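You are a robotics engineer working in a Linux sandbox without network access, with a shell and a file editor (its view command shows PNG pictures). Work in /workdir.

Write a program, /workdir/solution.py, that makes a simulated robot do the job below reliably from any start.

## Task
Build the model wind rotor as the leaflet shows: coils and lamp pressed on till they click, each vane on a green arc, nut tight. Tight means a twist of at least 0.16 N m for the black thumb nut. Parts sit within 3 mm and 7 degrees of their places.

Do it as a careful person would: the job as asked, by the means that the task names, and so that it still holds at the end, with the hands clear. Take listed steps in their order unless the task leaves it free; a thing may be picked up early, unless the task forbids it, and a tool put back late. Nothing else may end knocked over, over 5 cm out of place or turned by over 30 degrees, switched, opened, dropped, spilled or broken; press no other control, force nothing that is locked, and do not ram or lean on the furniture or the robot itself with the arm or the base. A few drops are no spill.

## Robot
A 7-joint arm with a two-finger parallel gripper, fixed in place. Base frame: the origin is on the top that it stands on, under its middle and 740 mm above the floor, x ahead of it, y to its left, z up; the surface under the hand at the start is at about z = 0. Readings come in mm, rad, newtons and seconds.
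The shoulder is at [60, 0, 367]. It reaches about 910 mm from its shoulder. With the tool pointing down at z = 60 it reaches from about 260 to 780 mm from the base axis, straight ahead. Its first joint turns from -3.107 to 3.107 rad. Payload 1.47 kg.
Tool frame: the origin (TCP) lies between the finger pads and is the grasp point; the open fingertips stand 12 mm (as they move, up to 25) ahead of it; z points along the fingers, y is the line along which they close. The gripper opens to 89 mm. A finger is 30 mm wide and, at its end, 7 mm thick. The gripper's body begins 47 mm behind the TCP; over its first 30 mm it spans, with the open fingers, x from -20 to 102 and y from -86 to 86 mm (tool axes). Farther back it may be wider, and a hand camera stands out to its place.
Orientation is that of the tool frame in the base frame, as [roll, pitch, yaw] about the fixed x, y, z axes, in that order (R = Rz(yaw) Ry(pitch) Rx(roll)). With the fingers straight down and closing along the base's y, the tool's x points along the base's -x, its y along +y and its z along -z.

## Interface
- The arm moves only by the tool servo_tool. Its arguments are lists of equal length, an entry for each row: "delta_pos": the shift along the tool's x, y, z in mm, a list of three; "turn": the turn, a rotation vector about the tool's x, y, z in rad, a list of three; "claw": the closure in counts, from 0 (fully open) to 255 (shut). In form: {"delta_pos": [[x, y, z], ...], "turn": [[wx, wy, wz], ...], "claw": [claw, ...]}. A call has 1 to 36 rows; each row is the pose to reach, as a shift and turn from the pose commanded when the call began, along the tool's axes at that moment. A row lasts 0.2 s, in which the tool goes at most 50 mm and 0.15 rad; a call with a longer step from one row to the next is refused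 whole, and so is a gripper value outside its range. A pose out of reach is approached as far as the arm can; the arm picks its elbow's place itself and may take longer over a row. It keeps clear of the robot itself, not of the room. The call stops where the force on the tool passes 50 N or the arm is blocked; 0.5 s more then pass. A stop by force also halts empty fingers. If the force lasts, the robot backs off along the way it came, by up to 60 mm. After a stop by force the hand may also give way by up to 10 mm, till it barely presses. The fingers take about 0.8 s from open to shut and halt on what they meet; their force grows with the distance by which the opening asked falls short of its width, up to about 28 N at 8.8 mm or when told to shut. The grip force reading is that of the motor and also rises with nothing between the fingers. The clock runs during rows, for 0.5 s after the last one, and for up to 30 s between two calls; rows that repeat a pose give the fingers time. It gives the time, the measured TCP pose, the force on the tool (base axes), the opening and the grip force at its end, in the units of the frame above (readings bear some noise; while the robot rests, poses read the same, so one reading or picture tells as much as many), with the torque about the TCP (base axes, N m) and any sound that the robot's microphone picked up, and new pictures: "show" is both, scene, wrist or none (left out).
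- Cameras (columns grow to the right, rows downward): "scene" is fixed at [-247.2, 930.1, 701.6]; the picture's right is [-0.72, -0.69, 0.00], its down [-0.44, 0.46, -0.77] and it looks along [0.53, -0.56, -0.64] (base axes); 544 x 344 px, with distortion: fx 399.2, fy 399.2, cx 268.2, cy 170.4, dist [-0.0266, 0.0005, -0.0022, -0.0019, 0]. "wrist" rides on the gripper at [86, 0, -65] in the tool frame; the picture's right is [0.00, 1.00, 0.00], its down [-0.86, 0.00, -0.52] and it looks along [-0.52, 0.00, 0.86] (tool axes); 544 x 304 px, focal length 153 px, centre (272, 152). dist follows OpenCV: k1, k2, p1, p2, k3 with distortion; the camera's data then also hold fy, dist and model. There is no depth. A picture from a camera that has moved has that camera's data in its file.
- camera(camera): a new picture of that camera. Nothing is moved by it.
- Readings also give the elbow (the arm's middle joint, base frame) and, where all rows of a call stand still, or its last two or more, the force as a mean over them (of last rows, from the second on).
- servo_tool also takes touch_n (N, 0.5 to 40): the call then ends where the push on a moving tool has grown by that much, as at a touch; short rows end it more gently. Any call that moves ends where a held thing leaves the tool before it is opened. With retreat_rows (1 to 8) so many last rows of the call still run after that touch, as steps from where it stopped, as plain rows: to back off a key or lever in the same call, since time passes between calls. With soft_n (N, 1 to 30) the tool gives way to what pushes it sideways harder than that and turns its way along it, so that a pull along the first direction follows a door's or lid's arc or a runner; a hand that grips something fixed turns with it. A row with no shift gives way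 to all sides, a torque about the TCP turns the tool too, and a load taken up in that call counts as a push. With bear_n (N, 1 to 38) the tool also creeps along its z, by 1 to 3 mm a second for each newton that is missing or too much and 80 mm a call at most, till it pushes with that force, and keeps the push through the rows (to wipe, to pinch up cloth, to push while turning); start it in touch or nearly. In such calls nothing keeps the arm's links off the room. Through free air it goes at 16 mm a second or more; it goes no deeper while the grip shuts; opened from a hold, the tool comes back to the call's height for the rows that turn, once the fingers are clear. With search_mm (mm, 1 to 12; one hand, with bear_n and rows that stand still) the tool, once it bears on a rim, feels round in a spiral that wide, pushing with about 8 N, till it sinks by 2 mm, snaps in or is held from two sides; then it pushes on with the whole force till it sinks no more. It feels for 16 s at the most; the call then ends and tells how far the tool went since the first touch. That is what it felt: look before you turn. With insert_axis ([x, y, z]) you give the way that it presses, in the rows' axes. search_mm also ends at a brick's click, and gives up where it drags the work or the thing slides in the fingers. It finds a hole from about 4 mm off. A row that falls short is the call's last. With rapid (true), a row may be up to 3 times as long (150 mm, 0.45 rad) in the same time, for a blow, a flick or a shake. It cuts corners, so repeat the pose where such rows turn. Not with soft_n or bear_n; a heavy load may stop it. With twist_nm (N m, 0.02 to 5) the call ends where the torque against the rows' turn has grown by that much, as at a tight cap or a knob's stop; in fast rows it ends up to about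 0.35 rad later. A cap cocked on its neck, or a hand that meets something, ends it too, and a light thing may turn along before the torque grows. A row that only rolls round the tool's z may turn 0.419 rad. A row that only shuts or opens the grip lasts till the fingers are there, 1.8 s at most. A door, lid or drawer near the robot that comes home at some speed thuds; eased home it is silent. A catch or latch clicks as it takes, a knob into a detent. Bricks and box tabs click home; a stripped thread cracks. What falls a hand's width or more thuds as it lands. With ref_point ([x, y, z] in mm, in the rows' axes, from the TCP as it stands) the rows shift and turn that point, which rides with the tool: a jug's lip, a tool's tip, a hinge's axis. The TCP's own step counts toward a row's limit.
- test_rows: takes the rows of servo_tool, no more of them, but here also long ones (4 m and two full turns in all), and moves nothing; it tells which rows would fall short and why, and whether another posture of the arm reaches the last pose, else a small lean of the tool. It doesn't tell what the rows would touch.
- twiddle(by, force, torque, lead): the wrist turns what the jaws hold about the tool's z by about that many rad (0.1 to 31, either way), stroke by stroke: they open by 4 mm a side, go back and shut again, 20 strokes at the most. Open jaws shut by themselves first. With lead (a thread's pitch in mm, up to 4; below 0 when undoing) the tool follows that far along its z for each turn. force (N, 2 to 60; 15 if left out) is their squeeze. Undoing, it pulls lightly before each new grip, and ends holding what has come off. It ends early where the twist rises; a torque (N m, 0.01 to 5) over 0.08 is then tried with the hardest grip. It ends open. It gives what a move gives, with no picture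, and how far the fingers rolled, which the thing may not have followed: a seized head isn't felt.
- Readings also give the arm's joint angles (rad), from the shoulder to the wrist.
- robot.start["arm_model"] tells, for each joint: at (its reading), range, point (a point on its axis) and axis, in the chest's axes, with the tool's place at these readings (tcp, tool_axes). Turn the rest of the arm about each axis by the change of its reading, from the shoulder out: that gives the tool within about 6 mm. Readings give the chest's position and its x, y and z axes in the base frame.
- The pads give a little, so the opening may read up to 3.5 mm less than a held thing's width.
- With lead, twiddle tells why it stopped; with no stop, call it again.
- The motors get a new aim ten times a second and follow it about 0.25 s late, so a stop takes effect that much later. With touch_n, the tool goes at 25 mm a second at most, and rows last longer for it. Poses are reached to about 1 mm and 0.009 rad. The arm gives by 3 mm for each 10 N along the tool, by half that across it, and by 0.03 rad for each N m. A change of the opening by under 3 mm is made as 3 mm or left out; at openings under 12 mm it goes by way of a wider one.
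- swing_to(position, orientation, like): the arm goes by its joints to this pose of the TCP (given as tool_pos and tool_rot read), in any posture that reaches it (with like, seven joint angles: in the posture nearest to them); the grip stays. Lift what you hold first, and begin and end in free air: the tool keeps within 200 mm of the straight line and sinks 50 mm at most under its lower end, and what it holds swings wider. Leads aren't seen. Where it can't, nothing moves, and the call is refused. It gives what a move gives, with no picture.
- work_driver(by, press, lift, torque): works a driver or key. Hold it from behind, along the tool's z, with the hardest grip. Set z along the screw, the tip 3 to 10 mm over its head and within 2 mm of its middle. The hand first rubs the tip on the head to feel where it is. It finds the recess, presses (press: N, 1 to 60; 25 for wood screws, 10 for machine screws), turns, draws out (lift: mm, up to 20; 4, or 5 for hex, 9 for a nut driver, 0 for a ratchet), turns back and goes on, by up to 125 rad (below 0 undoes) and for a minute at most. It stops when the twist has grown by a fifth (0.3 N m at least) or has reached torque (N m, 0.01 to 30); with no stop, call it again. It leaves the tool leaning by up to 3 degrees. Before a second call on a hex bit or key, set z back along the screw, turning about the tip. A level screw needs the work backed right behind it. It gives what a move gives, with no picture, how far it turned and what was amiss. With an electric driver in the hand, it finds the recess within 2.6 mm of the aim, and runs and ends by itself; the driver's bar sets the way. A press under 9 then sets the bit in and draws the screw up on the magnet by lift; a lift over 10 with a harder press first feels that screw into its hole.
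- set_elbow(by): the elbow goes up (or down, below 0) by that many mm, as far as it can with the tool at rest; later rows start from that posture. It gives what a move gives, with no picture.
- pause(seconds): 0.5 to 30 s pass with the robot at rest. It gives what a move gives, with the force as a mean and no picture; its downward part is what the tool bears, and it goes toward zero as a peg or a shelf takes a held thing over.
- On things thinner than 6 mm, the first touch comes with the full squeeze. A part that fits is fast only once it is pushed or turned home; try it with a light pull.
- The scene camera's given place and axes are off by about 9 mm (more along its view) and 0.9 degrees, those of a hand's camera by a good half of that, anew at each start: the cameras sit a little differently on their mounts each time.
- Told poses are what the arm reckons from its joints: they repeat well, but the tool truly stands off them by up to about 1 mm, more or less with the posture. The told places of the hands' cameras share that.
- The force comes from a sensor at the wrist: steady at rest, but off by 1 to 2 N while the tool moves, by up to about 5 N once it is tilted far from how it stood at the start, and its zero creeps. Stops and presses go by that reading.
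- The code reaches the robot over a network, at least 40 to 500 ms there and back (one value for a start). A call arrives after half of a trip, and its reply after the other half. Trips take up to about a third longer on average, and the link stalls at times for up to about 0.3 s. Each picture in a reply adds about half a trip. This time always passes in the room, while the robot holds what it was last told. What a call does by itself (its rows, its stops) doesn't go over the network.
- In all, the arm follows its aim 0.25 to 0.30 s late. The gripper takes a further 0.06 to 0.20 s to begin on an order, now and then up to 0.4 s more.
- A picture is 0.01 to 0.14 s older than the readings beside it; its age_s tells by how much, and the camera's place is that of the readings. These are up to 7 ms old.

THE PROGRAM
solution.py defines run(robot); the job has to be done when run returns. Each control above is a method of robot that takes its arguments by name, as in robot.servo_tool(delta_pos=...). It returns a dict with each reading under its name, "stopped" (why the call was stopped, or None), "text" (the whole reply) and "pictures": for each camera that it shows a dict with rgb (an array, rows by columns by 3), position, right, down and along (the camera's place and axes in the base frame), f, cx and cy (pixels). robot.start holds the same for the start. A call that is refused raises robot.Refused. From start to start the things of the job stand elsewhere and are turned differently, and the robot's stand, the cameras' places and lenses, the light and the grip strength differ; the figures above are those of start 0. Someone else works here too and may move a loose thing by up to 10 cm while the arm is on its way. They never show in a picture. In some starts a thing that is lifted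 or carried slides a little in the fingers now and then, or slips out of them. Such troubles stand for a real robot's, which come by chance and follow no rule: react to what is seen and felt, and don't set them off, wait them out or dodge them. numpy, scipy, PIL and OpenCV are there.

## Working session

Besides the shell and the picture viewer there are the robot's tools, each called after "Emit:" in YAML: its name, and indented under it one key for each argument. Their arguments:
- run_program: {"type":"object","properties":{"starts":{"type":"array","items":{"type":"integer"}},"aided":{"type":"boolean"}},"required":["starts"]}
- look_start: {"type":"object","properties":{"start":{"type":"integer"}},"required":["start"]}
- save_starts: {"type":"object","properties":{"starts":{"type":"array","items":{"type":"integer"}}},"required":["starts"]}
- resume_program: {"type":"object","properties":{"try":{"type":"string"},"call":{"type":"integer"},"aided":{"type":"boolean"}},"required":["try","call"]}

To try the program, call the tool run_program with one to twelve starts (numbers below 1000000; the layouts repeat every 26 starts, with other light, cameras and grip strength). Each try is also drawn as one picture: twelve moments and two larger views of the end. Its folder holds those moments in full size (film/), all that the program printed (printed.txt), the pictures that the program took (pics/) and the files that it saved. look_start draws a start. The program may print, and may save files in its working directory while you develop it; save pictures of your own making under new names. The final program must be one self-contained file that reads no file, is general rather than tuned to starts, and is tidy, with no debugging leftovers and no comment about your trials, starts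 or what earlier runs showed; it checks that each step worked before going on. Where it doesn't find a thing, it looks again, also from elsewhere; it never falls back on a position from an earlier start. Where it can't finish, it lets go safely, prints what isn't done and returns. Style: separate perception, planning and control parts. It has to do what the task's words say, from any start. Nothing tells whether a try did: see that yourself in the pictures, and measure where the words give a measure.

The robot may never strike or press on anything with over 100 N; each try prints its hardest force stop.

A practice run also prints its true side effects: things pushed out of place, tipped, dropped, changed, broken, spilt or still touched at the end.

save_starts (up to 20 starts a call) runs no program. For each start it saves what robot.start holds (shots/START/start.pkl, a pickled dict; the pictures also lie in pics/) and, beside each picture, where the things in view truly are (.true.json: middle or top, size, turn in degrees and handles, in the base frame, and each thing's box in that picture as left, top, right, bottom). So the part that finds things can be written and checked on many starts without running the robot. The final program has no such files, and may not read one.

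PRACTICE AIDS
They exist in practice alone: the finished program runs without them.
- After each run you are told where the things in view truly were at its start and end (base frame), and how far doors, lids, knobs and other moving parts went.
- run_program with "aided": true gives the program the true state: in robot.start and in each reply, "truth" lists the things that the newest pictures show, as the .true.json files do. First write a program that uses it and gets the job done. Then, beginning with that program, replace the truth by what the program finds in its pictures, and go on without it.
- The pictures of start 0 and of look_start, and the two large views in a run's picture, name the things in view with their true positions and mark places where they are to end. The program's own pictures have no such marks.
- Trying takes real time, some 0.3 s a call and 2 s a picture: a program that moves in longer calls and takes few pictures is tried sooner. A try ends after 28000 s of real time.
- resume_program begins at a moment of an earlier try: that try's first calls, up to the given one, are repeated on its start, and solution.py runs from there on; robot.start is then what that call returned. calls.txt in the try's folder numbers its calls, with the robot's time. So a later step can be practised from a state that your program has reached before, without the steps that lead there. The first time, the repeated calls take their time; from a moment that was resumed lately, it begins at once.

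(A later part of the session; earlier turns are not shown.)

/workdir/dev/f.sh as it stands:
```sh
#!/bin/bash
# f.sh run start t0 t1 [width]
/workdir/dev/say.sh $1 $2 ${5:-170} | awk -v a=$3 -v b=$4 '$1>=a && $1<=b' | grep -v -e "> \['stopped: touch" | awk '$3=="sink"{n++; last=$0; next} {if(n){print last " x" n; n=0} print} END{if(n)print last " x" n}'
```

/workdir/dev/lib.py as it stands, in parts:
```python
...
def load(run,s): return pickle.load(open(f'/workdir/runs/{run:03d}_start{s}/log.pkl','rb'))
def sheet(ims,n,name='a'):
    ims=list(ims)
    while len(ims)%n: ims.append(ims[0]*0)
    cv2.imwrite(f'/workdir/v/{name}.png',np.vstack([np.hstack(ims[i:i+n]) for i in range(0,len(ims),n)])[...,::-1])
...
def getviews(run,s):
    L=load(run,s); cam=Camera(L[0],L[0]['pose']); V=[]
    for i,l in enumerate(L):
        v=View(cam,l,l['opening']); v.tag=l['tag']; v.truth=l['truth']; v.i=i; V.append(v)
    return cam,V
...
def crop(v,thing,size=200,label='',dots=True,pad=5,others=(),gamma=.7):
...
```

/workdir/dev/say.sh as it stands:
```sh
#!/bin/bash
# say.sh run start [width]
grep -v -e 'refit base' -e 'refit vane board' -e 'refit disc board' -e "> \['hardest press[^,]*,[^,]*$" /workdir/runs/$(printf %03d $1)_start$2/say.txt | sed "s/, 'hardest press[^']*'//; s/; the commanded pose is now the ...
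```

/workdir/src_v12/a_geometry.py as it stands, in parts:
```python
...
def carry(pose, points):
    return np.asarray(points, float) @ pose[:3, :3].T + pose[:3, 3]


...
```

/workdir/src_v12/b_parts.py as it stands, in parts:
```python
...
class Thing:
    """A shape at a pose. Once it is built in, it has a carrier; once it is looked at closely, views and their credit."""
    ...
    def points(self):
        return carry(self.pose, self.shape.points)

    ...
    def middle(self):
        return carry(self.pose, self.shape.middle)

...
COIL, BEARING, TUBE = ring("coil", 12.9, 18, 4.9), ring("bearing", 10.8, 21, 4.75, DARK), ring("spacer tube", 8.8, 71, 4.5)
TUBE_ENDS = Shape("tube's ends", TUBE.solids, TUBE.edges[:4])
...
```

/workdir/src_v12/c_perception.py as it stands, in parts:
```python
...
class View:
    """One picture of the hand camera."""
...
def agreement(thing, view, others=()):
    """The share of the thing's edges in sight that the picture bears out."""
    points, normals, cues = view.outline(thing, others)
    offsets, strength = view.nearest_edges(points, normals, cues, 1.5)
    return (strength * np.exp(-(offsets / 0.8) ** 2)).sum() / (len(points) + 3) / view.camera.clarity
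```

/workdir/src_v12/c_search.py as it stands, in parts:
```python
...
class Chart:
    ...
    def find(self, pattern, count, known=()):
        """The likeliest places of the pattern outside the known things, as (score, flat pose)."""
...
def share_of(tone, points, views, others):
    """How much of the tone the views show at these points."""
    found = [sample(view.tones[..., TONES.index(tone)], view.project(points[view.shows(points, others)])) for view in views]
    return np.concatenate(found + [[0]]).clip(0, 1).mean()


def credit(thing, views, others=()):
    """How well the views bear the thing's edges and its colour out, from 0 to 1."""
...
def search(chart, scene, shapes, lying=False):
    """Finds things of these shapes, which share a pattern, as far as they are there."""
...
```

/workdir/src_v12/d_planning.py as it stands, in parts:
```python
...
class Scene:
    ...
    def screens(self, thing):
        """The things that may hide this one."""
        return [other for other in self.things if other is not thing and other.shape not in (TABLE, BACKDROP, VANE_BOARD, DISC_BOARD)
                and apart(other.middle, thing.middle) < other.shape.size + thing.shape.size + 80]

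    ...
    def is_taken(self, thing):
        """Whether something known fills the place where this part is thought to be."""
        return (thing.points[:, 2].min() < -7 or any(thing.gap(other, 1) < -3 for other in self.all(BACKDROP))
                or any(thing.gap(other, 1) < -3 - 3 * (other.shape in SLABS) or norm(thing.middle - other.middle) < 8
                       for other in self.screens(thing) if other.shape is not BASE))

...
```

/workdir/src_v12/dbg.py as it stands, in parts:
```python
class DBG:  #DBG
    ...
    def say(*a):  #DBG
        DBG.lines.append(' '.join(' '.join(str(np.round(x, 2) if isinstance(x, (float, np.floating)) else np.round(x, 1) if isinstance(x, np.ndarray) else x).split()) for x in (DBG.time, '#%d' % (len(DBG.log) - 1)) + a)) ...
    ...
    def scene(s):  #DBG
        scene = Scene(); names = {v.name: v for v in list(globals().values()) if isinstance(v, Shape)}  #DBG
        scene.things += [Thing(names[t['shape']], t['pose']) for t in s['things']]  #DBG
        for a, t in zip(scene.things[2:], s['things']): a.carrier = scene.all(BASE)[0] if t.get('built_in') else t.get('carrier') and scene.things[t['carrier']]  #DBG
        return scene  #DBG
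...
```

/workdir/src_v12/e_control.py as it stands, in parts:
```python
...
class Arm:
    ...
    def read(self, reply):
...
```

```bash
cd /workdir; grep -E 'SETBACK|=====|DRILL' runs/039_start2/say.txt | cut -c1-150; T0=$(grep '===== 9' runs/039_start2/say.txt | head -1 | cut -d' ' -f1); dev/f.sh 39 2 $T0 2000 220 | head -120
```

```text
0.0 #-1 ===== -1 survey
130.9 #19 ===== 0 clear
130.9 #19 ===== 1 lamp
239.0 #25 ===== 2 coil
336.7 #33 ===== 3 coil
431.8 #39 ===== 4 coil
531.5 #45 ===== 5 coil
626.9 #51 ===== 6 bearing
690.7 #57 ===== 7 magnet disc
757.1 #63 ===== 8 white plate
811.4 #67 DRILL white
822.5 #69 SETBACK the white plate doesn't sit in its place
892.3 #77 ===== 9 spacer tube
1002.1 #85 SETBACK the spacer tube doesn't sit in its place
1039.5 #90 SETBACK the spacer tube is no longer where it was
1074.9 #95 SETBACK the spacer tube is no longer where it was
1117.9 #100 SETBACK the spacer tube is no longer where it was
1229.9 #113 SETBACK a part was not where it had been
1273.4 #118 SETBACK the fingers missed the spacer tube
1314.1 #123 SETBACK the fingers missed the spacer tube
1376.0 #131 SETBACK the fingers missed the spacer tube
1440.1 #139 SETBACK the fingers missed the spacer tube
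1506.2 #147 SETBACK the fingers missed the spacer tube
1579.1 #155 SETBACK the fingers missed the spacer tube
1748.4 #179 SETBACK a part slipped out of the fingers
1748.4 #179 ===== 17 end
1771.9 #180 ===== 17 end
906 #79 inspect spacer tube -> spacer tube 0.47 [395.9 -384.2 41.5] [-0.8 0.1 -0 ] level ERR[-1.1 0.8 0.5] tilt 0
911 #80 pre 0.61 ERR[-1.2 0.7 0.5] tilt 0 [-0.8 1 0 1.2 -0 1.6 -0 ] cost 0.0 0.0
921 #80 gripped 17.3 [-0.2 0.2 -0.1] [-0.9 0.2 -0.2]
936 #81 load [59, 63, 0, 0] [2.7 -0 -0.9] [0 -8 0] ERR[2 -0.5 -0.5] tilt 0
936 #81 descent not free ['arm -17', 'arm 5', 'arm -6', 'h-base 4.8', 'h-base 4.8', 'h-base 4.8']
936 #81 no route [376.2 13.8 262.9] [([264], ([0.1 , 0.04, 0 , 2.18, -0.06, 1.5 , -0.09])), ([262], ([0.01, 0.17, 0 , 2.05, 0.04, 1.63, 0.05]))]
944 #82 load [70, 70, 0, 0] [0 -0 0] [0 -0 -0] ERR[1.7 -1.4 -1.1] tilt 8
944 #82 descent not free ['arm -9', 'arm 12', 'arm 1', 'h-base 4.8', 'h-base 4.8', 'h-base 4.8']
952 #83 load [59, 59, 0, 0] [-0 -0 -0] [0 -0 0] ERR[1 0.3 -0.8] tilt 8
956 #83 sink -1.5 False [-0.9 0.1 113.4] [-1.7 0 -2.4] x1
970 #83 > ['went: [-11.3, -5.5, -62.5]']
970 #83 search [-13.3 -7.1 51.4] [-2.6 -0.6 -2.8]
971 #83 sink -1.5 False [-13 -6.8 50.8] [-1.9 -0.5 -3.2] x1
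984 #83 search [-14.9 -7.8 6.8] [-5.7 -1.9 -1.8]
1002 #85 review 0.35 [0.6 0.5 -9.6] 0.0 ERR[170.8 46.7 98.5] tilt 90 tilt 0.0
1002 #85 SETBACK the spacer tube doesn't sit in its place
1015 #87 refit white plate 0.58 0.59 [-0.2 -0.1 0 ] 0.35 ERR[-1 0.3 0 ] yaw -0.1 tilt 0
1015 #87 round vane 1 0.77 [0.7 0.9 3.8] ERR[1.2 0.2 3.6] yaw 9.8 tilt 89
1030 #89 inspect spacer tube -> spacer tube 0.39 [356.1 16 96.9] [-1.3 0.8 0 ] level ERR[170.1 48 88.9] tilt 90
1039 #90 pre 0.12 ERR[170.1 48 88.9] tilt 90 [-0.2 0.1 -0 2.4 0.4 1.1 0.4] cost 0.0 0.0
1039 #90 SETBACK the spacer tube is no longer where it was
1054 #92 track vane board 0.51 0.77 [0.9 0.5 0 ] 
1054 #92 refit white plate 0.49 0.55 [0.5 0 0 ] -0.89 ERR[-0.8 0.5 0 ] yaw -0.7 tilt 0
1054 #92 round spacer tube 1 0.4 [-0.3 -0.5 -0 ] ERR[169.8 47.4 88.9] tilt 90
1065 #94 inspect spacer tube -> spacer tube 0.46 [353.6 18 91.9] [-2.5 2 -4.9]  ERR[167.6 50 83.9] tilt 90
1074 #95 pre 0.13 ERR[167.5 49.9 85.2] tilt 90 [-0 0.1 0 2.4 0 1.1 -0 ] cost 0.04 0.0
1074 #95 SETBACK the spacer tube is no longer where it was
1098 #97 track vane board 0.33 0.39 [2 -0.2 -0 ] 
1098 #97 track disc board 0.35 0.42 [-1.2 0.5 0 ] 
1098 #97 refit white plate 0.57 0.59 [-0.3 -0 0 ] 0.57 ERR[-0.9 0.2 0 ] yaw -0.4 tilt 0
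1107 #99 inspect spacer tube -> spacer tube 0.34 [353.9 12.2 93.2] [0.4 -5.7 0 ] level ERR[167.9 44.2 85.2] tilt 90
1117 #100 pre 0.16 ERR[167.9 44.2 85.2] tilt 90 [0.2 0.2 0 2.3 -0.2 1.2 -0.2] cost 0.0 0.0
1117 #100 SETBACK the spacer tube is no longer where it was
1143 #102 track disc board 0.34 0.45 [-0.9 0.2 -0 ] 
1143 #102 refit white plate 0.52 0.53 [-0.3 -0.1 0 ] 0.12 ERR[-1.2 0.1 0 ] yaw -0.2 tilt 0
1153 #104 inspect spacer tube -> spacer tube 0.22 [353.4 10.5 93.2] [-0.4 -1.7 0 ] level ERR[167.4 42.5 85.2] tilt 90
1175 #107 candidates [388 159 9] 0.49 [274 104 35]U 0.37 [392 147 9] 0.25 [393 147 9] 0.22
1209 #109 inspect spacer tube -> spacer tube 0.24 [386.8 157.6 16.8] [-1.1 -0.9 8 ]  ERR[200.8 189.6 8.8] tilt 90
1217 #111 inspect spacer tube -> spacer tube 0.12 [275.9 109.5 35.5] [1.9 5.6 -0 ] level ERR[89.9 141.5 27.5] tilt 90
1229 #113 inspect spacer tube -> spacer tube 0.35 [378.4 147.8 17.2] [-13.3 0.7 8.4]  ERR[192.4 179.8 9.2] tilt 90
1229 #113 SETBACK a part was not where it had been
1239 #115 refit white plate 0.26 0.29 [0.2 -0.8 0 ] 0.18 ERR[-1.9 -2.4 0 ] yaw -0.3 tilt 0
1239 #115 round vane 2 0.66 [-2.3 1.3 13 ] ERR[-1.9 0.6 12.9] yaw -0.9 tilt 89
1239 #115 round spacer tube 2 0.35 [3.1 0.7 8.6] ERR[195.5 180.5 20 ] tilt 90
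1253 #117 inspect spacer tube -> spacer tube 0.51 [384.1 141.8 23.7] [5.6 -6.1 4.2]  ERR[198.1 173.8 15.7] tilt 90
1253 #117 round vane 2 0.65 [-0.8 1.9 9.5] ERR[-2.2 0.8 11.6] yaw -0.6 tilt 89
1262 #118 pre 0.23 ERR[198.1 173.8 15.5] tilt 90 [0.5 0.2 -0.2 2.9 -0.3 -0.2 1.4] cost 0.91 0.67
1272 #118 gripped 9.6 [-0.3 -0.1 -3 ] [0.4 -0.9 0.9]
1273 #118 SETBACK the fingers missed the spacer tube
1282 #120 refit white plate 0.47 0.49 [-0.1 0.4 0 ] 0.72 ERR[-2.3 -0.8 0 ] yaw 0.1 tilt 0
1282 #120 round spacer tube 2 0.36 [2.4 1 -4.4] ERR[200.5 174.8 11.1] tilt 90
1282 #120 round vane 2 0.64 [-1 1.4 3.6] ERR[-0.8 -0.5 -0.4] yaw -0.0 tilt 90
1293 #122 inspect spacer tube -> spacer tube 0.46 [390.5 148.8 34.9] [6.4 7 11.4]  ERR[204.5 180.8 26.9] tilt 90
1302 #123 pre 0.25 ERR[204.4 180.5 24.8] tilt 90 [0.4 0.3 0 2.4 -0.2 0.6 -0.1] cost 0.44 0.39
1312 #123 gripped 0.0 [-1.2 -0.8 -1.2] [-0.1 -0.7 -1.3]
1314 #123 SETBACK the fingers missed the spacer tube
1322 #125 refit white plate 0.5 0.52 [0 -0.8 0 ] 1.44 ERR[-2.1 -1.5 0 ] yaw -0.4 tilt 0
1322 #125 round vane 2 0.3 [3.6 7 9 ] ERR[1.1 -11.8 10.7] yaw -21.6 tilt 87
1333 #128 candidates [400 174 15] 0.35 [401 174 15] 0.34 [395 167 15] 0.30 [422 76 31] 0.27
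1357 #130 inspect spacer tube -> spacer tube 0.46 [395.8 167.7 33.1] [-4.7 -6.2 18.3]  ERR[209.8 199.7 25.1] tilt 90
1365 #131 pre 0.29 ERR[209.4 199.3 24.3] tilt 90 [-0.6 0.5 1 2.8 0.3 -0.4 -1 ] cost 0.89 0.89
1373 #131 gripped 0.0 [0.6 0.5 -2.1] [0.7 -1 1.8]
1376 #131 SETBACK the fingers missed the spacer tube
1386 #133 refit white plate 0.47 0.51 [0.7 -0.8 0 ] -0.95 ERR[-1.4 -1.5 0 ] yaw -0.8 tilt 0
1386 #133 round vane 2 0.74 [-1.1 -0.5 -2.9] ERR[-2.1 -0.8 -2.1] yaw -1.6 tilt 87
1396 #136 candidates [380 167 15] 0.37 [423 411 15] 0.34 [381 168 15] 0.34 [507 337 9] 0.32
1422 #138 inspect spacer tube -> spacer tube 0.34 [383.4 174.9 27 ] [3.7 7.6 12.2]  ERR[197.4 206.9 19 ] tilt 90
1429 #139 pre 0.32 ERR[197.2 206.9 22.1] tilt 90 [0.2 0.4 -0 2.8 -0.7 -0.6 -0.1] cost 0.91 0.89
1438 #139 gripped 0.0 [0.8 0.7 -1.8] [0.6 -0.9 2.5]
1440 #139 SETBACK the fingers missed the spacer tube
1449 #141 refit white plate 0.43 0.61 [-0.1 0.9 0 ] -1.82 ERR[-2 -0.2 0 ] yaw -1.6 tilt 0
1460 #144 candidates [379 168 15] 0.35 [379 168 15] 0.34 [384 175 15] 0.33 [381 171 15] 0.26
1485 #146 inspect spacer tube -> spacer tube 0.34 [382.9 174.9 29.5] [3.8 6.9 14.7]  ERR[196.9 206.9 21.5] tilt 90
1495 #147 pre 0.32 ERR[197 206.9 21 ] tilt 90 [0.2 0.4 0 2.8 -0.7 -0.5 -0.1] cost 0.91 0.89
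1504 #147 gripped 0.0 [0.9 0.1 -2.1] [0.9 -0.9 2.1]
1506 #147 SETBACK the fingers missed the spacer tube
1515 #149 refit white plate 0.56 0.58 [0.1 -0.3 0 ] 0.52 ERR[-1.8 -0.1 0 ] yaw -1.1 tilt 0
1515 #149 round vane 2 0.4 [2.5 0.3 9.6] ERR[-10.9 5.9 9.6] yaw -0.1 tilt 86
1527 #152 candidates [401 175 15] 0.32 [401 175 15] 0.32 [394 163 9] 0.31 [392 161 15] 0.29
1551 #154 inspect spacer tube -> spacer tube 0.34 [400.5 165.6 29.3] [-0.2 -9.8 14.5]  ERR[214.5 197.6 21.3] tilt 90
1569 #155 pre 0.33 ERR[214.4 198 22 ] tilt 90 [0.5 0.2 0 2.6 1 0.2 1.7] cost 1.84 1.8
1577 #155 gripped 0.0 [0 0 -2] [0.3 -1 0.7]
1579 #155 SETBACK the fingers missed the spacer tube
1587 #157 refit white plate 0.5 0.55 [-0.3 -1.1 0 ] -0.63 ERR[-2.5 -1.2 0 ] yaw 0.1 tilt 0
1597 #160 candidates [505 348 9] 0.41 [509 350 9] 0.35 [423 76 31] 0.30 [401 354 42]U 0.29
1619 #162 inspect spacer tube -> spacer tube 0.2 [499.5 341.7 6 ] [-5 -6 -2.8]  ERR[313.5 373.7 -2 ] tilt 90
1634 #164 inspect spacer tube -> spacer tube 0.26 [423.9 72.5 62 ] [1.2 -3.2 31.2]  ERR[237.9 104.5 54 ] tilt 90
1642 #166 inspect spacer tube -> spacer tube 0.11 [404.6 356.6 41.5] [3.8 2.8 -0 ] level ERR[218.6 388.6 33.5] tilt 90
1670 #176 candidates [184 -30 9] 0.54 [411 169 15] 0.40 [53 696 9] 0.37 [507 347 9] 0.32
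1720 #178 inspect spacer tube -> spacer tube 0.52 [186.6 -33.9 11.6] [2.2 -3.6 2.8]  ERR[0.6 -1.9 3.6] tilt 90
1733 #179 pre 0.32 ERR[0.6 -1.9 3.6] tilt 90 [-0.4 -0 0.2 3 -0.2 0.6 2.4] cost 0.89 0.65
1740 #179 touched 0 [0.5 0.1 -1.5] [-1.7 -1.3 0.5] [0.03, -0.11, -0.05]
1742 #179 gripped 17.3 [1 0.6 -1.1] [-0.9 -0.7 1.6]
1748 #179 > ['stopped in row 4: the held thing left the tool']
1748 #179 SETBACK a part slipped out of the fingers
1748 #179 ===== 17 end
1761 #180 load [3, 3, 0, 0] [-0 -0 -0] [-0 0 -0] ERR[-130.3 406.8 16.9] tilt 90
1765 #180 sink -8 False [-0.6 0.1 -2.8] [-0.1 -0.9 1 ] x1
1770 #180 no route [-53.3 277.8 310 ] [([101, 146, 191, 236, 281, 310], ([1.43, 0.44, 0 , 2.79, -0.1 , -0.44, -0.04])), (["h-robot' -18.9", "h-robot' -18.9", "h-robot' -18.9", "h-robot' -18.9"], ([1.96, -0.58, 0 , 2.62, 
1770 #180 no route [-83.5 351.9 310 ] [([101, 146, 191, 236, 281, 310], ([1.43, 0.44, 0 , 2.79, -0.1 , -0.44, -0.04])), (['arm -11', 'arm -11', 'arm -10', 'arm -10'], ([1.96, -0.28, 0 , 2.38, -0 , 1.04, -2.24]))]
1770 #180 no route [-113.7 425.9 310 ] [([101, 146, 191, 236, 281, 310], ([1.43, 0.44, 0 , 2.79, -0.1 , -0.44, -0.04])), (['arm -12', 'arm -12', 'arm -11', 'arm -10'], ([1.96, -0.01, 0 , 2.11, -0 , 1.05, -2.24]))]
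1771 #180 ===== 17 end
```

```bash
cd /workdir && grep -E 'SETBACK|=====|DRILL' runs/039_start6/say.txt | cut -c1-150 | tail -14; T0=$(grep '===== 10' runs/039_start6/say.txt | head -1 | cut -d' ' -f1); dev/f.sh 39 6 $T0 2100 220 | head -90
```

```text
757.9 #69 ===== 6 bearing
797.6 #76 SETBACK a part was not where it had been
880.0 #84 ===== 7 magnet disc
944.2 #90 ===== 8 white plate
1009.7 #94 DRILL white
1024.0 #96 SETBACK the white plate doesn't sit in its place
1106.3 #104 ===== 9 spacer tube
1173.0 #110 ===== 10 vane
1474.5 #122 SETBACK the vane's pins didn't find their holes
1544.9 #127 SETBACK the vane doesn't sit in its place
1589.5 #132 SETBACK a part slipped out of the fingers
1855.1 #143 SETBACK the vane's pins didn't find their holes
2041.9 #147 SETBACK the vane's pins didn't find their holes
2075.4 #151 ===== 17 end
1173 #110 review 0.67 [-0.2 0.1 -0.5] -0.02 ERR[0.5 -0 0.5] tilt 0 tilt 0.0
1173 #110 ===== 10 vane
1188 #112 inspect vane -> vane 0.85 [839.7 191.1 14.6] [-2.5 12 -5.9]  ERR[0.7 -0.9 -0.4] yaw -0.3 tilt 90
1196 #114 inspect vane -> vane 0.89 [583.9 271.8 15.9] [0.8 -0.1 -1.1]  ERR[0.9 -0.2 -0.1] yaw -0.4 tilt 90
1207 #115 pre 0.76 ERR[0.9 -0.1 -0.1] yaw -0.4 tilt 90 [0.6 1.3 -0 0.8 -0.3 1.6 2.6] cost 0.99 0.98
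1218 #115 gripped 43.7 [0.8 -0.6 -1.8] [0.2 0.2 3 ]
1230 #116 load [71, 71, 0, 0] [-0 -0 0] [0 -0 -0] ERR[0.1 -0.2 1.1] yaw 0.9 tilt 179
1230 #116 refit holes 0.32 0.81 [1.5 -1.9 0 ] -0.01 
1254 #116 sink -2 False [-0.2 0.1 0.4] [1.1 0.9 0.4] x5
1269 #119 inspect vane -> vane 0.65 [700.7 226.1 57.3] [-1.6 1.9 -0 ] level ERR[0.7 0.1 0.3] yaw -0.6 tilt 180
1269 #119 round vane 2 0.27 [-0.6 1.4 1.5] ERR[9.9 -8.7 2 ] yaw -3.7 tilt 90
1279 #120 pre 0.67 ERR[0.6 0.1 0.3] yaw -0.3 tilt 180 [0.3 0.8 0 1.5 0.1 0.7 -0.6] cost 0.0 0.0
1287 #120 gripped 19.8 [-0.1 -0.1 -0.5] [1.6 1.6 0.4]
1301 #121 load [59, 59, 0, 0] [0 -0 -0] [0 -0 0] ERR[1 0.8 5.7] yaw -0.7 tilt 178
1301 #121 refit white plate 0.73 0.84 [-0.3 -0.6 0 ] -0.76 ERR[0.4 -1.1 -0 ] yaw -0.5 tilt 0
1309 #121 sink -2 False [-0.7 -0.1 11.2] [1.1 1.1 1.5] x2
1310 #122 hanging [0 0 -0] [-0 0 0] ERR[0.7 0.4 6.8] yaw -0.5 tilt 178
1474 #122 sink -2 False [0.4 0.2 11.1] [1 1.3 1.7] x38
1474 #122 SETBACK the vane's pins didn't find their holes
1482 #123 refit white plate 0.56 0.87 [-0.6 1.4 0 ] -0.74 ERR[-0.2 0.4 -0 ] yaw -0.2 tilt 0
1482 #123 load [21, 24, 0, 0] [0 0 0] [0 0 -0] ERR[3.8 0 5 ] yaw -1.7 tilt 135
1497 #124 load [56, 57, 0, 0] [-0 0 -6] [0 -0 0] ERR[-0.1 -1.1 0.5] yaw -1.5 tilt 177
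1497 #124 refit white plate 0.62 0.8 [0.8 0.4 0 ] -0.89 ERR[0.6 0.8 -0 ] yaw -1.1 tilt 0
1503 #124 sink -2 False [1.6 -0.5 5.3] [1.8 1.4 1.9] x2
1504 #125 hanging [-0 0 -6] [0 -0 0] ERR[-1.2 -1.6 -0.5] yaw -1.0 tilt 177
1529 #125 sink -2 True [1.5 -3.2 1.4] [0.6 1 6.8] x8
1544 #127 refit white plate 0.5 0.82 [-0.3 -0.7 0 ] -7.08 ERR[0.4 0 0 ] yaw -0.2 tilt 0
1544 #127 review 0.04 [0.2 0.4 1.5] -3.59 ERR[109.5 -98.7 90 ] yaw -20.2 tilt 90 tilt 0.0
1544 #127 SETBACK the vane doesn't sit in its place
1554 #129 refit white plate 0.82 0.83 [-0.1 0.1 0 ] -0.03 ERR[0.6 -0.1 0 ] yaw -0.2 tilt 0
1554 #129 round vane 2 0.02 [-1.2 0.6 -0 ] ERR[108.6 -97.7 91.5] yaw -27.9 tilt 90
1570 #131 inspect vane -> vane 0.74 [282.4 115.7 10.1] [1.9 -3.9 4.9]  ERR[0.4 -0.3 0.1] yaw 0.4 tilt 90
1576 #132 pre 0.85 ERR[0.3 -0.2 0.2] yaw 0.3 tilt 90 [0.5 0.4 -0 2.4 0 1 0 ] cost 0.43 0.41
1587 #132 gripped 43.7 [-0.5 0.3 -1.8] [0.9 1.2 0.9]
1589 #132 > ['stopped in row 5: the held thing left the tool']
1589 #132 SETBACK a part slipped out of the fingers
1600 #134 refit white plate 0.43 0.43 [-0 0.1 -0 ] -0.09 ERR[0.5 0 0 ] yaw -0.3 tilt 0
1612 #136 inspect vane -> vane 0.69 [280.6 117.3 10.1] [0.5 -0.2 -0.6]  ERR[0.6 0.3 0.1] yaw -0.3 tilt 90
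1620 #137 pre 0.84 ERR[0.6 0.4 0.1] yaw -0.4 tilt 90 [0.4 0.4 0 2.4 0.1 1 -0 ] cost 0.46 0.41
1628 #137 gripped 43.7 [-1 -0.2 -1.6] [1.1 1.4 0.5]
1640 #138 load [47, 47, 0, 0] [0 0 -0] [-0 0 -0] ERR[1.3 -0.1 2.1] yaw 3.0 tilt 1
1640 #138 refit holes 0.5 0.6 [-0.2 0.7 -0 ] -0.05 
1647 #138 sink -2 False [0.5 -0.6 1.1] [1.1 0.8 0.8] x1
1663 #140 inspect vane -> vane 0.69 [707 219.6 57.3] [-0.5 0.3 -0 ] level ERR[1 -0.4 0.3] yaw 0.0 tilt 0
1674 #141 pre 0.8 ERR[0.9 -0.4 0.3] yaw -0.0 tilt 0 [0.3 0.7 -0 1.6 0.3 0.5 2.5] cost 0.13 0.13
1682 #141 gripped 19.8 [0.5 -0.1 0.7] [1.6 1.8 0.5]
1695 #142 load [8, 8, 0, 0] [-0 0 -0] [-0 0 -0] ERR[6.3 -2.5 1.1] yaw -34.3 tilt 6
1695 #142 refit white plate 0.66 0.78 [-0.3 0.7 0 ] -0.09 ERR[0.2 0.6 0 ] yaw -0.3 tilt 0
1702 #142 sink -2 False [0.4 -0.1 6.8] [1.1 2.1 1.7] x2
1703 #143 hanging [0 0 -0] [-0 -0 -0] ERR[6.8 -2.4 1.2] yaw -34.3 tilt 6
1855 #143 sink -2 False [0.2 -0.9 6.4] [1.4 1.7 1.9] x38
1855 #143 SETBACK the vane's pins didn't find their holes
1865 #145 refit white plate 0.71 0.81 [0.3 0.4 0 ] 0.57 ERR[0.2 0.2 0 ] yaw 0.4 tilt 0
1865 #145 load [9, 9, 0, 0] [0 -0 0] [0 -0 -0] ERR[-6.5 3.4 3.1] yaw -44.7 tilt 29
1877 #146 load [5, 5, 0, 0] [-0 0 0] [-0 0 -0] ERR[0.9 7.8 1.4] yaw -41.4 tilt 9
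1877 #146 refit white plate 0.73 0.79 [-0.5 -0.2 0 ] -0.05 ERR[-0.3 -0 0 ] yaw 0.4 tilt 0
1883 #146 sink -2 False [0.1 0.4 7 ] [1.2 1.5 1.9] x2
1885 #147 hanging [-0 -0 0] [-0 0 -0] ERR[1 7.5 1.8] yaw -41.9 tilt 9
2041 #147 sink -2 False [0.7 -0.1 6.7] [1 1.1 1.8] x38
2041 #147 SETBACK the vane's pins didn't find their holes
2051 #149 refit white plate 0.78 0.83 [-0.1 -0.4 0 ] 0.28 ERR[0.6 -0.4 0 ] yaw -0.4 tilt 0
2051 #149 load [8, 8, 0, 0] [-0 0 -0] [0 -0 0] ERR[5.6 -6.1 2.6] yaw -45.9 tilt 29
2064 #150 load [8, 8, 0, 0] [-0 0 -0] [-0 -0 -0] ERR[-3.3 7.3 1.9] yaw -42.0 tilt 9
2064 #150 refit holes 0.35 0.66 [-0.6 -0.8 0 ] -0.0 
2070 #150 sink -2 False [0.1 0.3 8.4] [0.8 0.6 1.2] x2
2071 #151 hanging [-0 -0 0] [0 0 0] ERR[-3.2 8.2 2.3] yaw -42.0 tilt 8
2075 #151 ===== 17 end
```

```bash
cd /workdir && cat > /tmp/a.py <<'E'
exec(open('/workdir/dev/lib.py').read())
L=load(39,6)
sheet([L[i]['rgb'] for i in (121,122,124,125,141,142,143,144)],2)
E
OMP_NUM_THREADS=1 python3 /tmp/a.py; dev/say.sh 39 6 200 | awk '$1>=1497 && $1<=1545'; grep -E '^16(8|9)' runs/039_start6/say.txt | cut -c1-200;  awk '$2>=1680 && $2<=1700' runs/039_start6/calls.txt | cut -c1-200
```

```text
1497 #124 load [56, 57, 0, 0] [-0 0 -6] [0 -0 0] ERR[-0.1 -1.1 0.5] yaw -1.5 tilt 177
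1497 #124 refit white plate 0.62 0.8 [0.8 0.4 0 ] -0.89 ERR[0.6 0.8 -0 ] yaw -1.1 tilt 0
1501 #124 sink -2 False [0.4 -0.2 5.9] [1.5 1.7 0.8]
1503 #124 sink -2 False [1.6 -0.5 5.3] [1.8 1.4 1.9]
1504 #125 hanging [-0 0 -6] [0 -0 0] ERR[-1.2 -1.6 -0.5] yaw -1.0 tilt 177
1508 #125 sink -2 False [0.4 -0.4 5 ] [1.4 1.7 1.9]
1510 #125 sink -2 False [0.2 -0.3 5 ] [1.7 1.6 1.9]
1515 #125 sink -2 False [0.8 -1.6 5.2] [1.4 1.6 1.8]
1516 #125 sink -2 False [0.7 -1.3 5 ] [1.6 1.5 2 ]
1521 #125 sink -2 False [-0.1 0.8 5.3] [1.7 1.5 1.7]
1523 #125 sink -2 False [-0 1 5.2] [1.5 1.4 1.9]
1528 #125 sink -2 False [0.7 -3.4 2.3] [1.5 1.4 1 ]
1529 #125 sink -2 True [1.5 -3.2 1.4] [0.6 1 6.8]
1544 #127 refit white plate 0.5 0.82 [-0.3 -0.7 0 ] -7.08 ERR[0.4 0 0 ] yaw -0.2 tilt 0
1544 #127 review 0.04 [0.2 0.4 1.5] -3.59 ERR[109.5 -98.7 90 ] yaw -20.2 tilt 90 tilt 0.0
1544 #127 SETBACK the vane doesn't sit in its place
1682.6 #141 gripped 19.8 [ 0.5 -0.1 0.7] [1.6 1.8 0.5]
1695.1 #142 load [8, 8, 0, 0] [-0. 0. -0.] [-0. 0. -0.] ERR[ 6.3 -2.5 1.1] yaw -34.3 tilt 6
1695.1 #142 refit white plate 0.66 0.78 [-0.3 0.7 0. ] -0.09 ERR[0.2 0.6 0. ] yaw -0.3 tilt 0
1017 1681.0 s servo_tool
1018 1682.6 s servo_tool
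1019 1684.5 s servo_tool
1020 1686.0 s servo_tool
1021 1688.1 s swing_to
1022 1690.1 s swing_to
1023 1690.5 s test_rows
1024 1693.5 s servo_tool
1025 1695.1 s servo_tool
1026 1695.5 s camera
1027 1696.3 s test_rows
1028 1697.7 s servo_tool
1029 1698.8 s servo_tool
```

View /workdir/v/a.png

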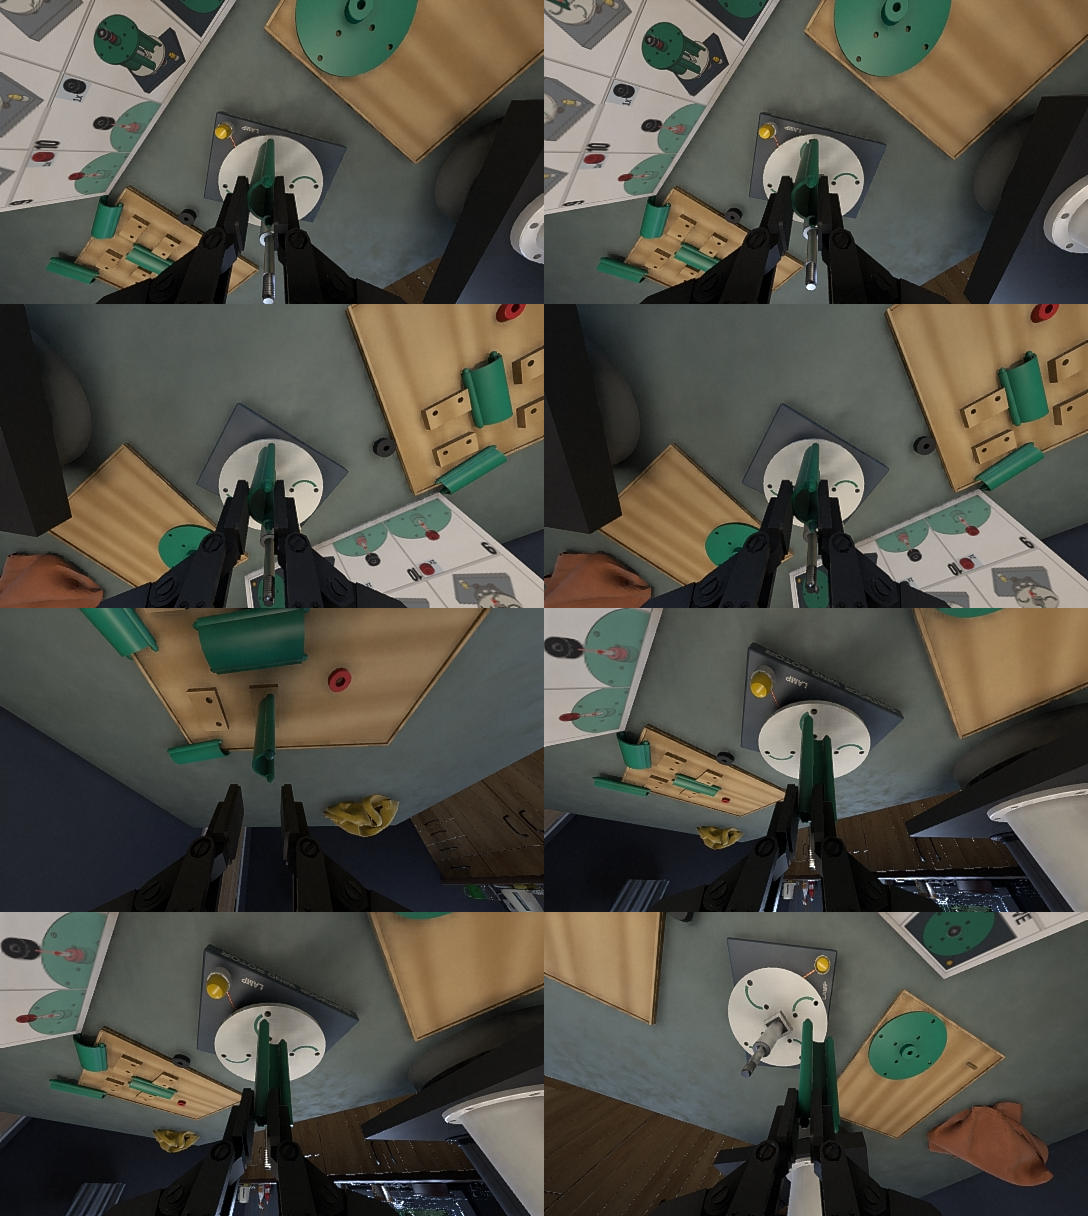

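```bash
cd /workdir
cat > /tmp/a.py <<'E'
import glob,re,numpy as np,pickle,collections
L=pickle.load(open('/workdir/runs/039_start6/log.pkl','rb'))
print([(i,L[i]['opening']) for i in (121,122,124,125,141,142,143,144,146,150)])
off=collections.defaultdict(list); rev=collections.defaultdict(list); tips=[]
for f in sorted(glob.glob('/workdir/runs/0[23]*/say.txt')):
    run=f.split('/')[3]
    if int(run[:3])<26: continue
    step='';last=None
    for l in open(f):
        w=l.split()
        if len(w)<3: continue
        if w[2]=='=====': step=' '.join(w[4:]); last=None
        if w[2] in('sink','search'):
            m=re.search(r'\[(.*?)\]',l); last=np.array(m.group(1).split(),float)
        if w[2]=='load' and step=='spacer tube':
            m=re.findall(r'\[(.*?)\]',l)
            tips.append((run,m[0],np.array(m[1].split(),float),np.array(m[2].split(),float),l[l.find('ERR'):].strip() if 'ERR' in l else ''))
        if (w[2] in('review','press','started')) and last is not None:
            off[step].append((round(float(np.hypot(*last[:2])),1),run)); last=None
        if w[2]=='review': rev[step].append((float(w[3]),run))
for k,v in off.items(): v.sort(); print(k,len(v),'med',v[len(v)//2][0],v[-5:])
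for k,v in rev.items(): v.sort(); print('rev',k,len(v),'med',v[len(v)//2][0],v[:6])
print(len(tips))
for t in tips:
    if abs(t[2]).max()>.5 or abs(t[3]).max()>.5 or (t[4] and not t[4].endswith(('tilt 0','tilt 1','tilt 180','tilt 179'))): print(t)
E
python3 /tmp/a.py | cut -c1-260
```

```text
[(121, 19.4), (122, 19.4), (124, 19.8), (125, 19.8), (141, 29.3), (142, 11.8), (143, 11.8), (144, 10.3), (146, 10.3), (150, 10.3)]
lamp 80 med 1.3 [(4.6, '026_start99'), (5.2, '028_start119'), (5.7, '032_start139'), (9.0, '035_start182'), (9.3, '028_start113')]
coil 310 med 0.4 [(3.4, '035_start148'), (3.8, '027_start111'), (4.0, '031_start129'), (4.5, '032_start137'), (5.2, '032_start155')]
bearing 78 med 0.6 [(1.4, '027_start109'), (1.6, '027_start110'), (1.6, '032_start137'), (1.8, '026_start104'), (3.1, '035_start142')]
magnet disc 78 med 0.6 [(1.9, '028_start117'), (1.9, '037_start153'), (2.0, '035_start147'), (2.2, '027_start105'), (2.3, '032_start155')]
white plate 83 med 0.5 [(2.1, '028_start116'), (2.3, '037_start152'), (2.4, '026_start94'), (2.5, '035_start148'), (2.7, '027_start106')]
spacer tube 75 med 0.6 [(2.2, '027_start108'), (2.6, '035_start147'), (2.7, '026_start86'), (3.1, '031_start134'), (16.8, '039_start2')]
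vane 291 med 0.5 [(3.5, '039_start6'), (3.8, '039_start18'), (5.1, '037_start151'), (5.2, '030_start121'), (6.0, '028_start114')]
green plate 74 med 0.6 [(1.8, '038_start163'), (1.8, '038_start177'), (1.9, '028_start114'), (2.2, '028_start113'), (2.2, '035_start148')]
collar 68 med 0.7 [(1.6, '032_start136'), (1.8, '027_start105'), (1.8, '039_start13'), (1.9, '038_start161'), (2.0, '030_start128')]
thumb nut 68 med 0.6 [(1.6, '032_start136'), (1.7, '035_start144'), (1.9, '030_start123'), (2.2, '028_start115'), (2.2, '035_start147')]
rev bearing 78 med 0.82 [(0.7, '032_start155'), (0.72, '038_start159'), (0.72, '038_start163'), (0.73, '031_start130'), (0.73, '039_start2'), (0.74, '037_start157')]
rev magnet disc 78 med 0.73 [(0.57, '035_start147'), (0.57, '039_start2'), (0.58, '028_start120'), (0.59, '026_start86'), (0.59, '027_start112'), (0.59, '028_start117')]
rev white plate 83 med 0.77 [(0.13, '039_start18'), (0.44, '039_start24'), (0.45, '039_start12'), (0.56, '039_start2'), (0.61, '039_start6'), (0.66, '026_start86')]
rev spacer tube 75 med 0.69 [(0.35, '039_start2'), (0.6, '030_start121'), (0.61, '026_start102'), (0.61, '028_start120'), (0.61, '038_start161'), (0.62, '037_start153')]
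rev vane 292 med 0.62 [(0.0, '030_start121'), (0.04, '039_start6'), (0.33, '027_start108'), (0.34, '030_start127'), (0.35, '035_start142'), (0.37, '030_start121')]
rev green plate 74 med 0.76 [(0.36, '039_start18'), (0.36, '039_start24'), (0.38, '039_start13'), (0.47, '039_start18'), (0.49, '037_start151'), (0.52, '035_start182')]
rev collar 68 med 0.69 [(0.59, '026_start95'), (0.6, '035_start148'), (0.61, '026_start99'), (0.61, '030_start128'), (0.61, '037_start152'), (0.61, '038_start161')]
77
('026_start101', '58, 62, 0, 0', array([ 1.3, -0. , -0.5]), array([ 0., -4., -0.]), 'ERR[ 0.4 0.9 -0.7] tilt 0')
('026_start102', '63, 67, 0, 0', array([ 1.3,  0. , -0.5]), array([ 0., -4., -0.]), 'ERR[0.8 0.2 0.7] tilt 1')
('026_start86', '36, 51, 0, 0', array([ 1.3,  0. , -0.5]), array([ 0., -4.,  0.]), 'ERR[ 0.6 -2. -1.1] tilt 0')
('027_start108', '66, 68, 0, 0', array([ 1.3, -0. , -0.5]), array([ 0., -4.,  0.]), 'ERR[-0.1 -0.6 0.3] tilt 0')
('027_start111', '62, 67, 0, 0', array([ 1.3,  0. , -0.5]), array([-0., -4.,  0.]), 'ERR[ 0.1 -0.1 -0.4] tilt 1')
('028_start115', '63, 63, 0, 0', array([ 0.,  0., -0.]), array([-0.,  0.,  0.]), 'ERR[ 0. -0.2 0. ] tilt 2')
('028_start120', '75, 78, 0, 0', array([ 1.4,  0. , -0.5]), array([ 0., -4.,  0.]), 'ERR[ 1. 1. -0.6] tilt 0')
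('030_start123', '57, 63, 0, 0', array([ 1.4, -0. , -0.5]), array([ 0., -4.,  0.]), 'ERR[ 1.9 -0.6 -2.1] tilt 0')
('031_start131', '51, 62, 0, 0', array([ 1.3, -0. , -0.4]), array([ 0., -4.,  0.]), 'ERR[ 0.1 0.2 -0.7] tilt 0')
('031_start134', '62, 65, 0, 0', array([ 1.4, -0. , -0.5]), array([ 0., -4., -0.]), 'ERR[ 1.1 -1.9 0. ] tilt 0')
('032_start137', '44, 56, 0, 0', array([ 2.7,  0. , -0.8]), array([ 0., -8., -0.]), 'ERR[2.1 0. 0.7] tilt 1')
('035_start146', '67, 72, 0, 0', array([ 1.3,  0. , -0.5]), array([ 0., -4.,  0.]), '')
('037_start151', '58, 58, 0, 0', array([ 1.4, -0. , -0.5]), array([ 0., -4.,  0.]), '')
('037_start152', '60, 64, 0, 0', array([ 1.4, -0. , -0.5]), array([-0., -4., -0.]), '')
('037_start158', '49, 55, 0, 0', array([-0., -0., -2.]), array([ 0., -0., -0.]), '')
('039_start2', '59, 63, 0, 0', array([ 2.7, -0. , -0.9]), array([ 0., -8.,  0.]), 'ERR[ 2. -0.5 -0.5] tilt 0')
('039_start2', '70, 70, 0, 0', array([ 0., -0.,  0.]), array([ 0., -0., -0.]), 'ERR[ 1.7 -1.4 -1.1] tilt 8')
('039_start2', '59, 59, 0, 0', array([-0., -0., -0.]), array([ 0., -0.,  0.]), 'ERR[ 1. 0.3 -0.8] tilt 8')
```

```bash
cd /workdir && grep -n "TUBE" src/b_parts.py; sed -n '/^def agreement/,/^def /p' src/c_perception.py; cat > /tmp/a.py <<'E'
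exec(open('/workdir/dev/lib.py').read())
cam,V=getviews(39,2); P=points(39,2); vars(cam).update(P[9]['camera']); L=load(39,2)
V=[View(cam,l,l['opening']) for l in L]
sc=DBG.scene(P[9]); ims=[]
for i,l in enumerate(L):
    if l.get('shape')=='spacer tube' and 'thing' in l and l['tag'] in('inspect','review'):
        t=Thing(TUBE,l['thing']); vs=V[i-1:i+1]; o=[x for x in sc.screens(t) if x.shape is not TUBE]
        c=carry(t.pose,TUBE.core)
        print(i,l['tag'],t.middle.round(),t.upright,'agree %.2f ends %.2f green %.2f spot %.2f'%(np.mean([agreement(t,v,o) for v in vs]),credit(Thing(TUBE_ENDS,t.pose),vs,o),share_of('green',c,vs,[]),share_of('spot',c,vs,o)),'cr %.2f'%credit(t,vs,o),'taken',sc.is_taken(t))
        ims+= [crop(v,t,180,str(i),pad=15) for v in vs]
sheet(ims,8)
E
OMP_NUM_THREADS=1 python3 /tmp/a.py
```

```text
221:COIL, BEARING, TUBE = ring("coil", 12.9, 18, 4.9), ring("bearing", 10.8, 21, 4.75, DARK), ring("spacer tube", 8.8, 71, 4.5)
222:TUBE_ENDS = Shape("tube's ends", TUBE.solids, TUBE.edges[:4])
239:KIT = [GREEN_PLATE, WHITE_PLATE, DISC, LAMP, BEARING, NUT, COLLAR, TUBE] + 4 * [VANE, COIL]
def agreement(thing, view, others=()):
    """The share of the thing's edges in sight that the picture bears out."""
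    points, normals, cues = view.outline(thing, others)
    offsets, strength = view.nearest_edges(points, normals, cues, 1.5)
    return (strength * np.exp(-(offsets / 0.8) ** 2)).sum() / (len(points) + 3) / view.camera.clarity
19 inspect [ 397. -384.   41.] True agree 0.47 ends 0.48 green 0.00 spot 0.40 cr 0.48 taken True
79 inspect [ 396. -384.   41.] True agree 0.36 ends 0.47 green 0.00 spot 0.48 cr 0.47 taken True
85 review [357.  15.  97.] True agree 0.35 ends 0.24 green 0.00 spot 0.87 cr 0.35 taken False
89 inspect [356.  16.  97.] True agree 0.39 ends 0.16 green 0.00 spot 0.83 cr 0.39 taken False
94 inspect [354.  18.  92.] True agree 0.44 ends 0.26 green 0.00 spot 0.78 cr 0.44 taken False
99 inspect [354.  12.  93.] True agree 0.34 ends 0.15 green 0.00 spot 0.80 cr 0.34 taken True
104 inspect [353.  10.  93.] True agree 0.22 ends 0.17 green 0.00 spot 0.51 cr 0.22 taken True
109 inspect [387. 158.  17.] False agree 0.24 ends 0.21 green 0.81 spot 0.53 cr 0.24 taken True
111 inspect [276. 110.  35.] True agree 0.12 ends 0.07 green 0.00 spot 0.01 cr 0.12 taken False
113 inspect [378. 148.  17.] False agree 0.35 ends 0.27 green 0.80 spot 0.80 cr 0.35 taken False
117 inspect [384. 142.  24.] False agree 0.46 ends 0.45 green 0.99 spot 0.73 cr 0.46 taken False
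122 inspect [390. 149.  35.] False agree 0.49 ends 0.36 green 0.80 spot 0.70 cr 0.46 taken False
130 inspect [396. 168.  33.] False agree 0.44 ends 0.39 green 0.90 spot 0.65 cr 0.44 taken False
138 inspect [383. 175.  27.] False agree 0.40 ends 0.36 green 0.82 spot 0.64 cr 0.40 taken False
146 inspect [383. 175.  30.] False agree 0.33 ends 0.33 green 0.82 spot 0.67 cr 0.33 taken True
154 inspect [401. 166.  29.] False agree 0.35 ends 0.28 green 0.86 spot 0.68 cr 0.35 taken True
162 inspect [500. 342.   6.] False agree 0.28 ends 0.16 green 0.99 spot 0.59 cr 0.20 taken False
164 inspect [424.  73.  62.] True agree 0.26 ends 0.21 green 0.00 spot 0.19 cr 0.26 taken False
166 inspect [405. 357.  41.] True agree 0.11 ends 0.05 green 0.00 spot 0.01 cr 0.11 taken False
178 inspect [187. -34.  12.] False agree 0.52 ends 0.41 green 0.00 spot 0.81 cr 0.52 taken False
```

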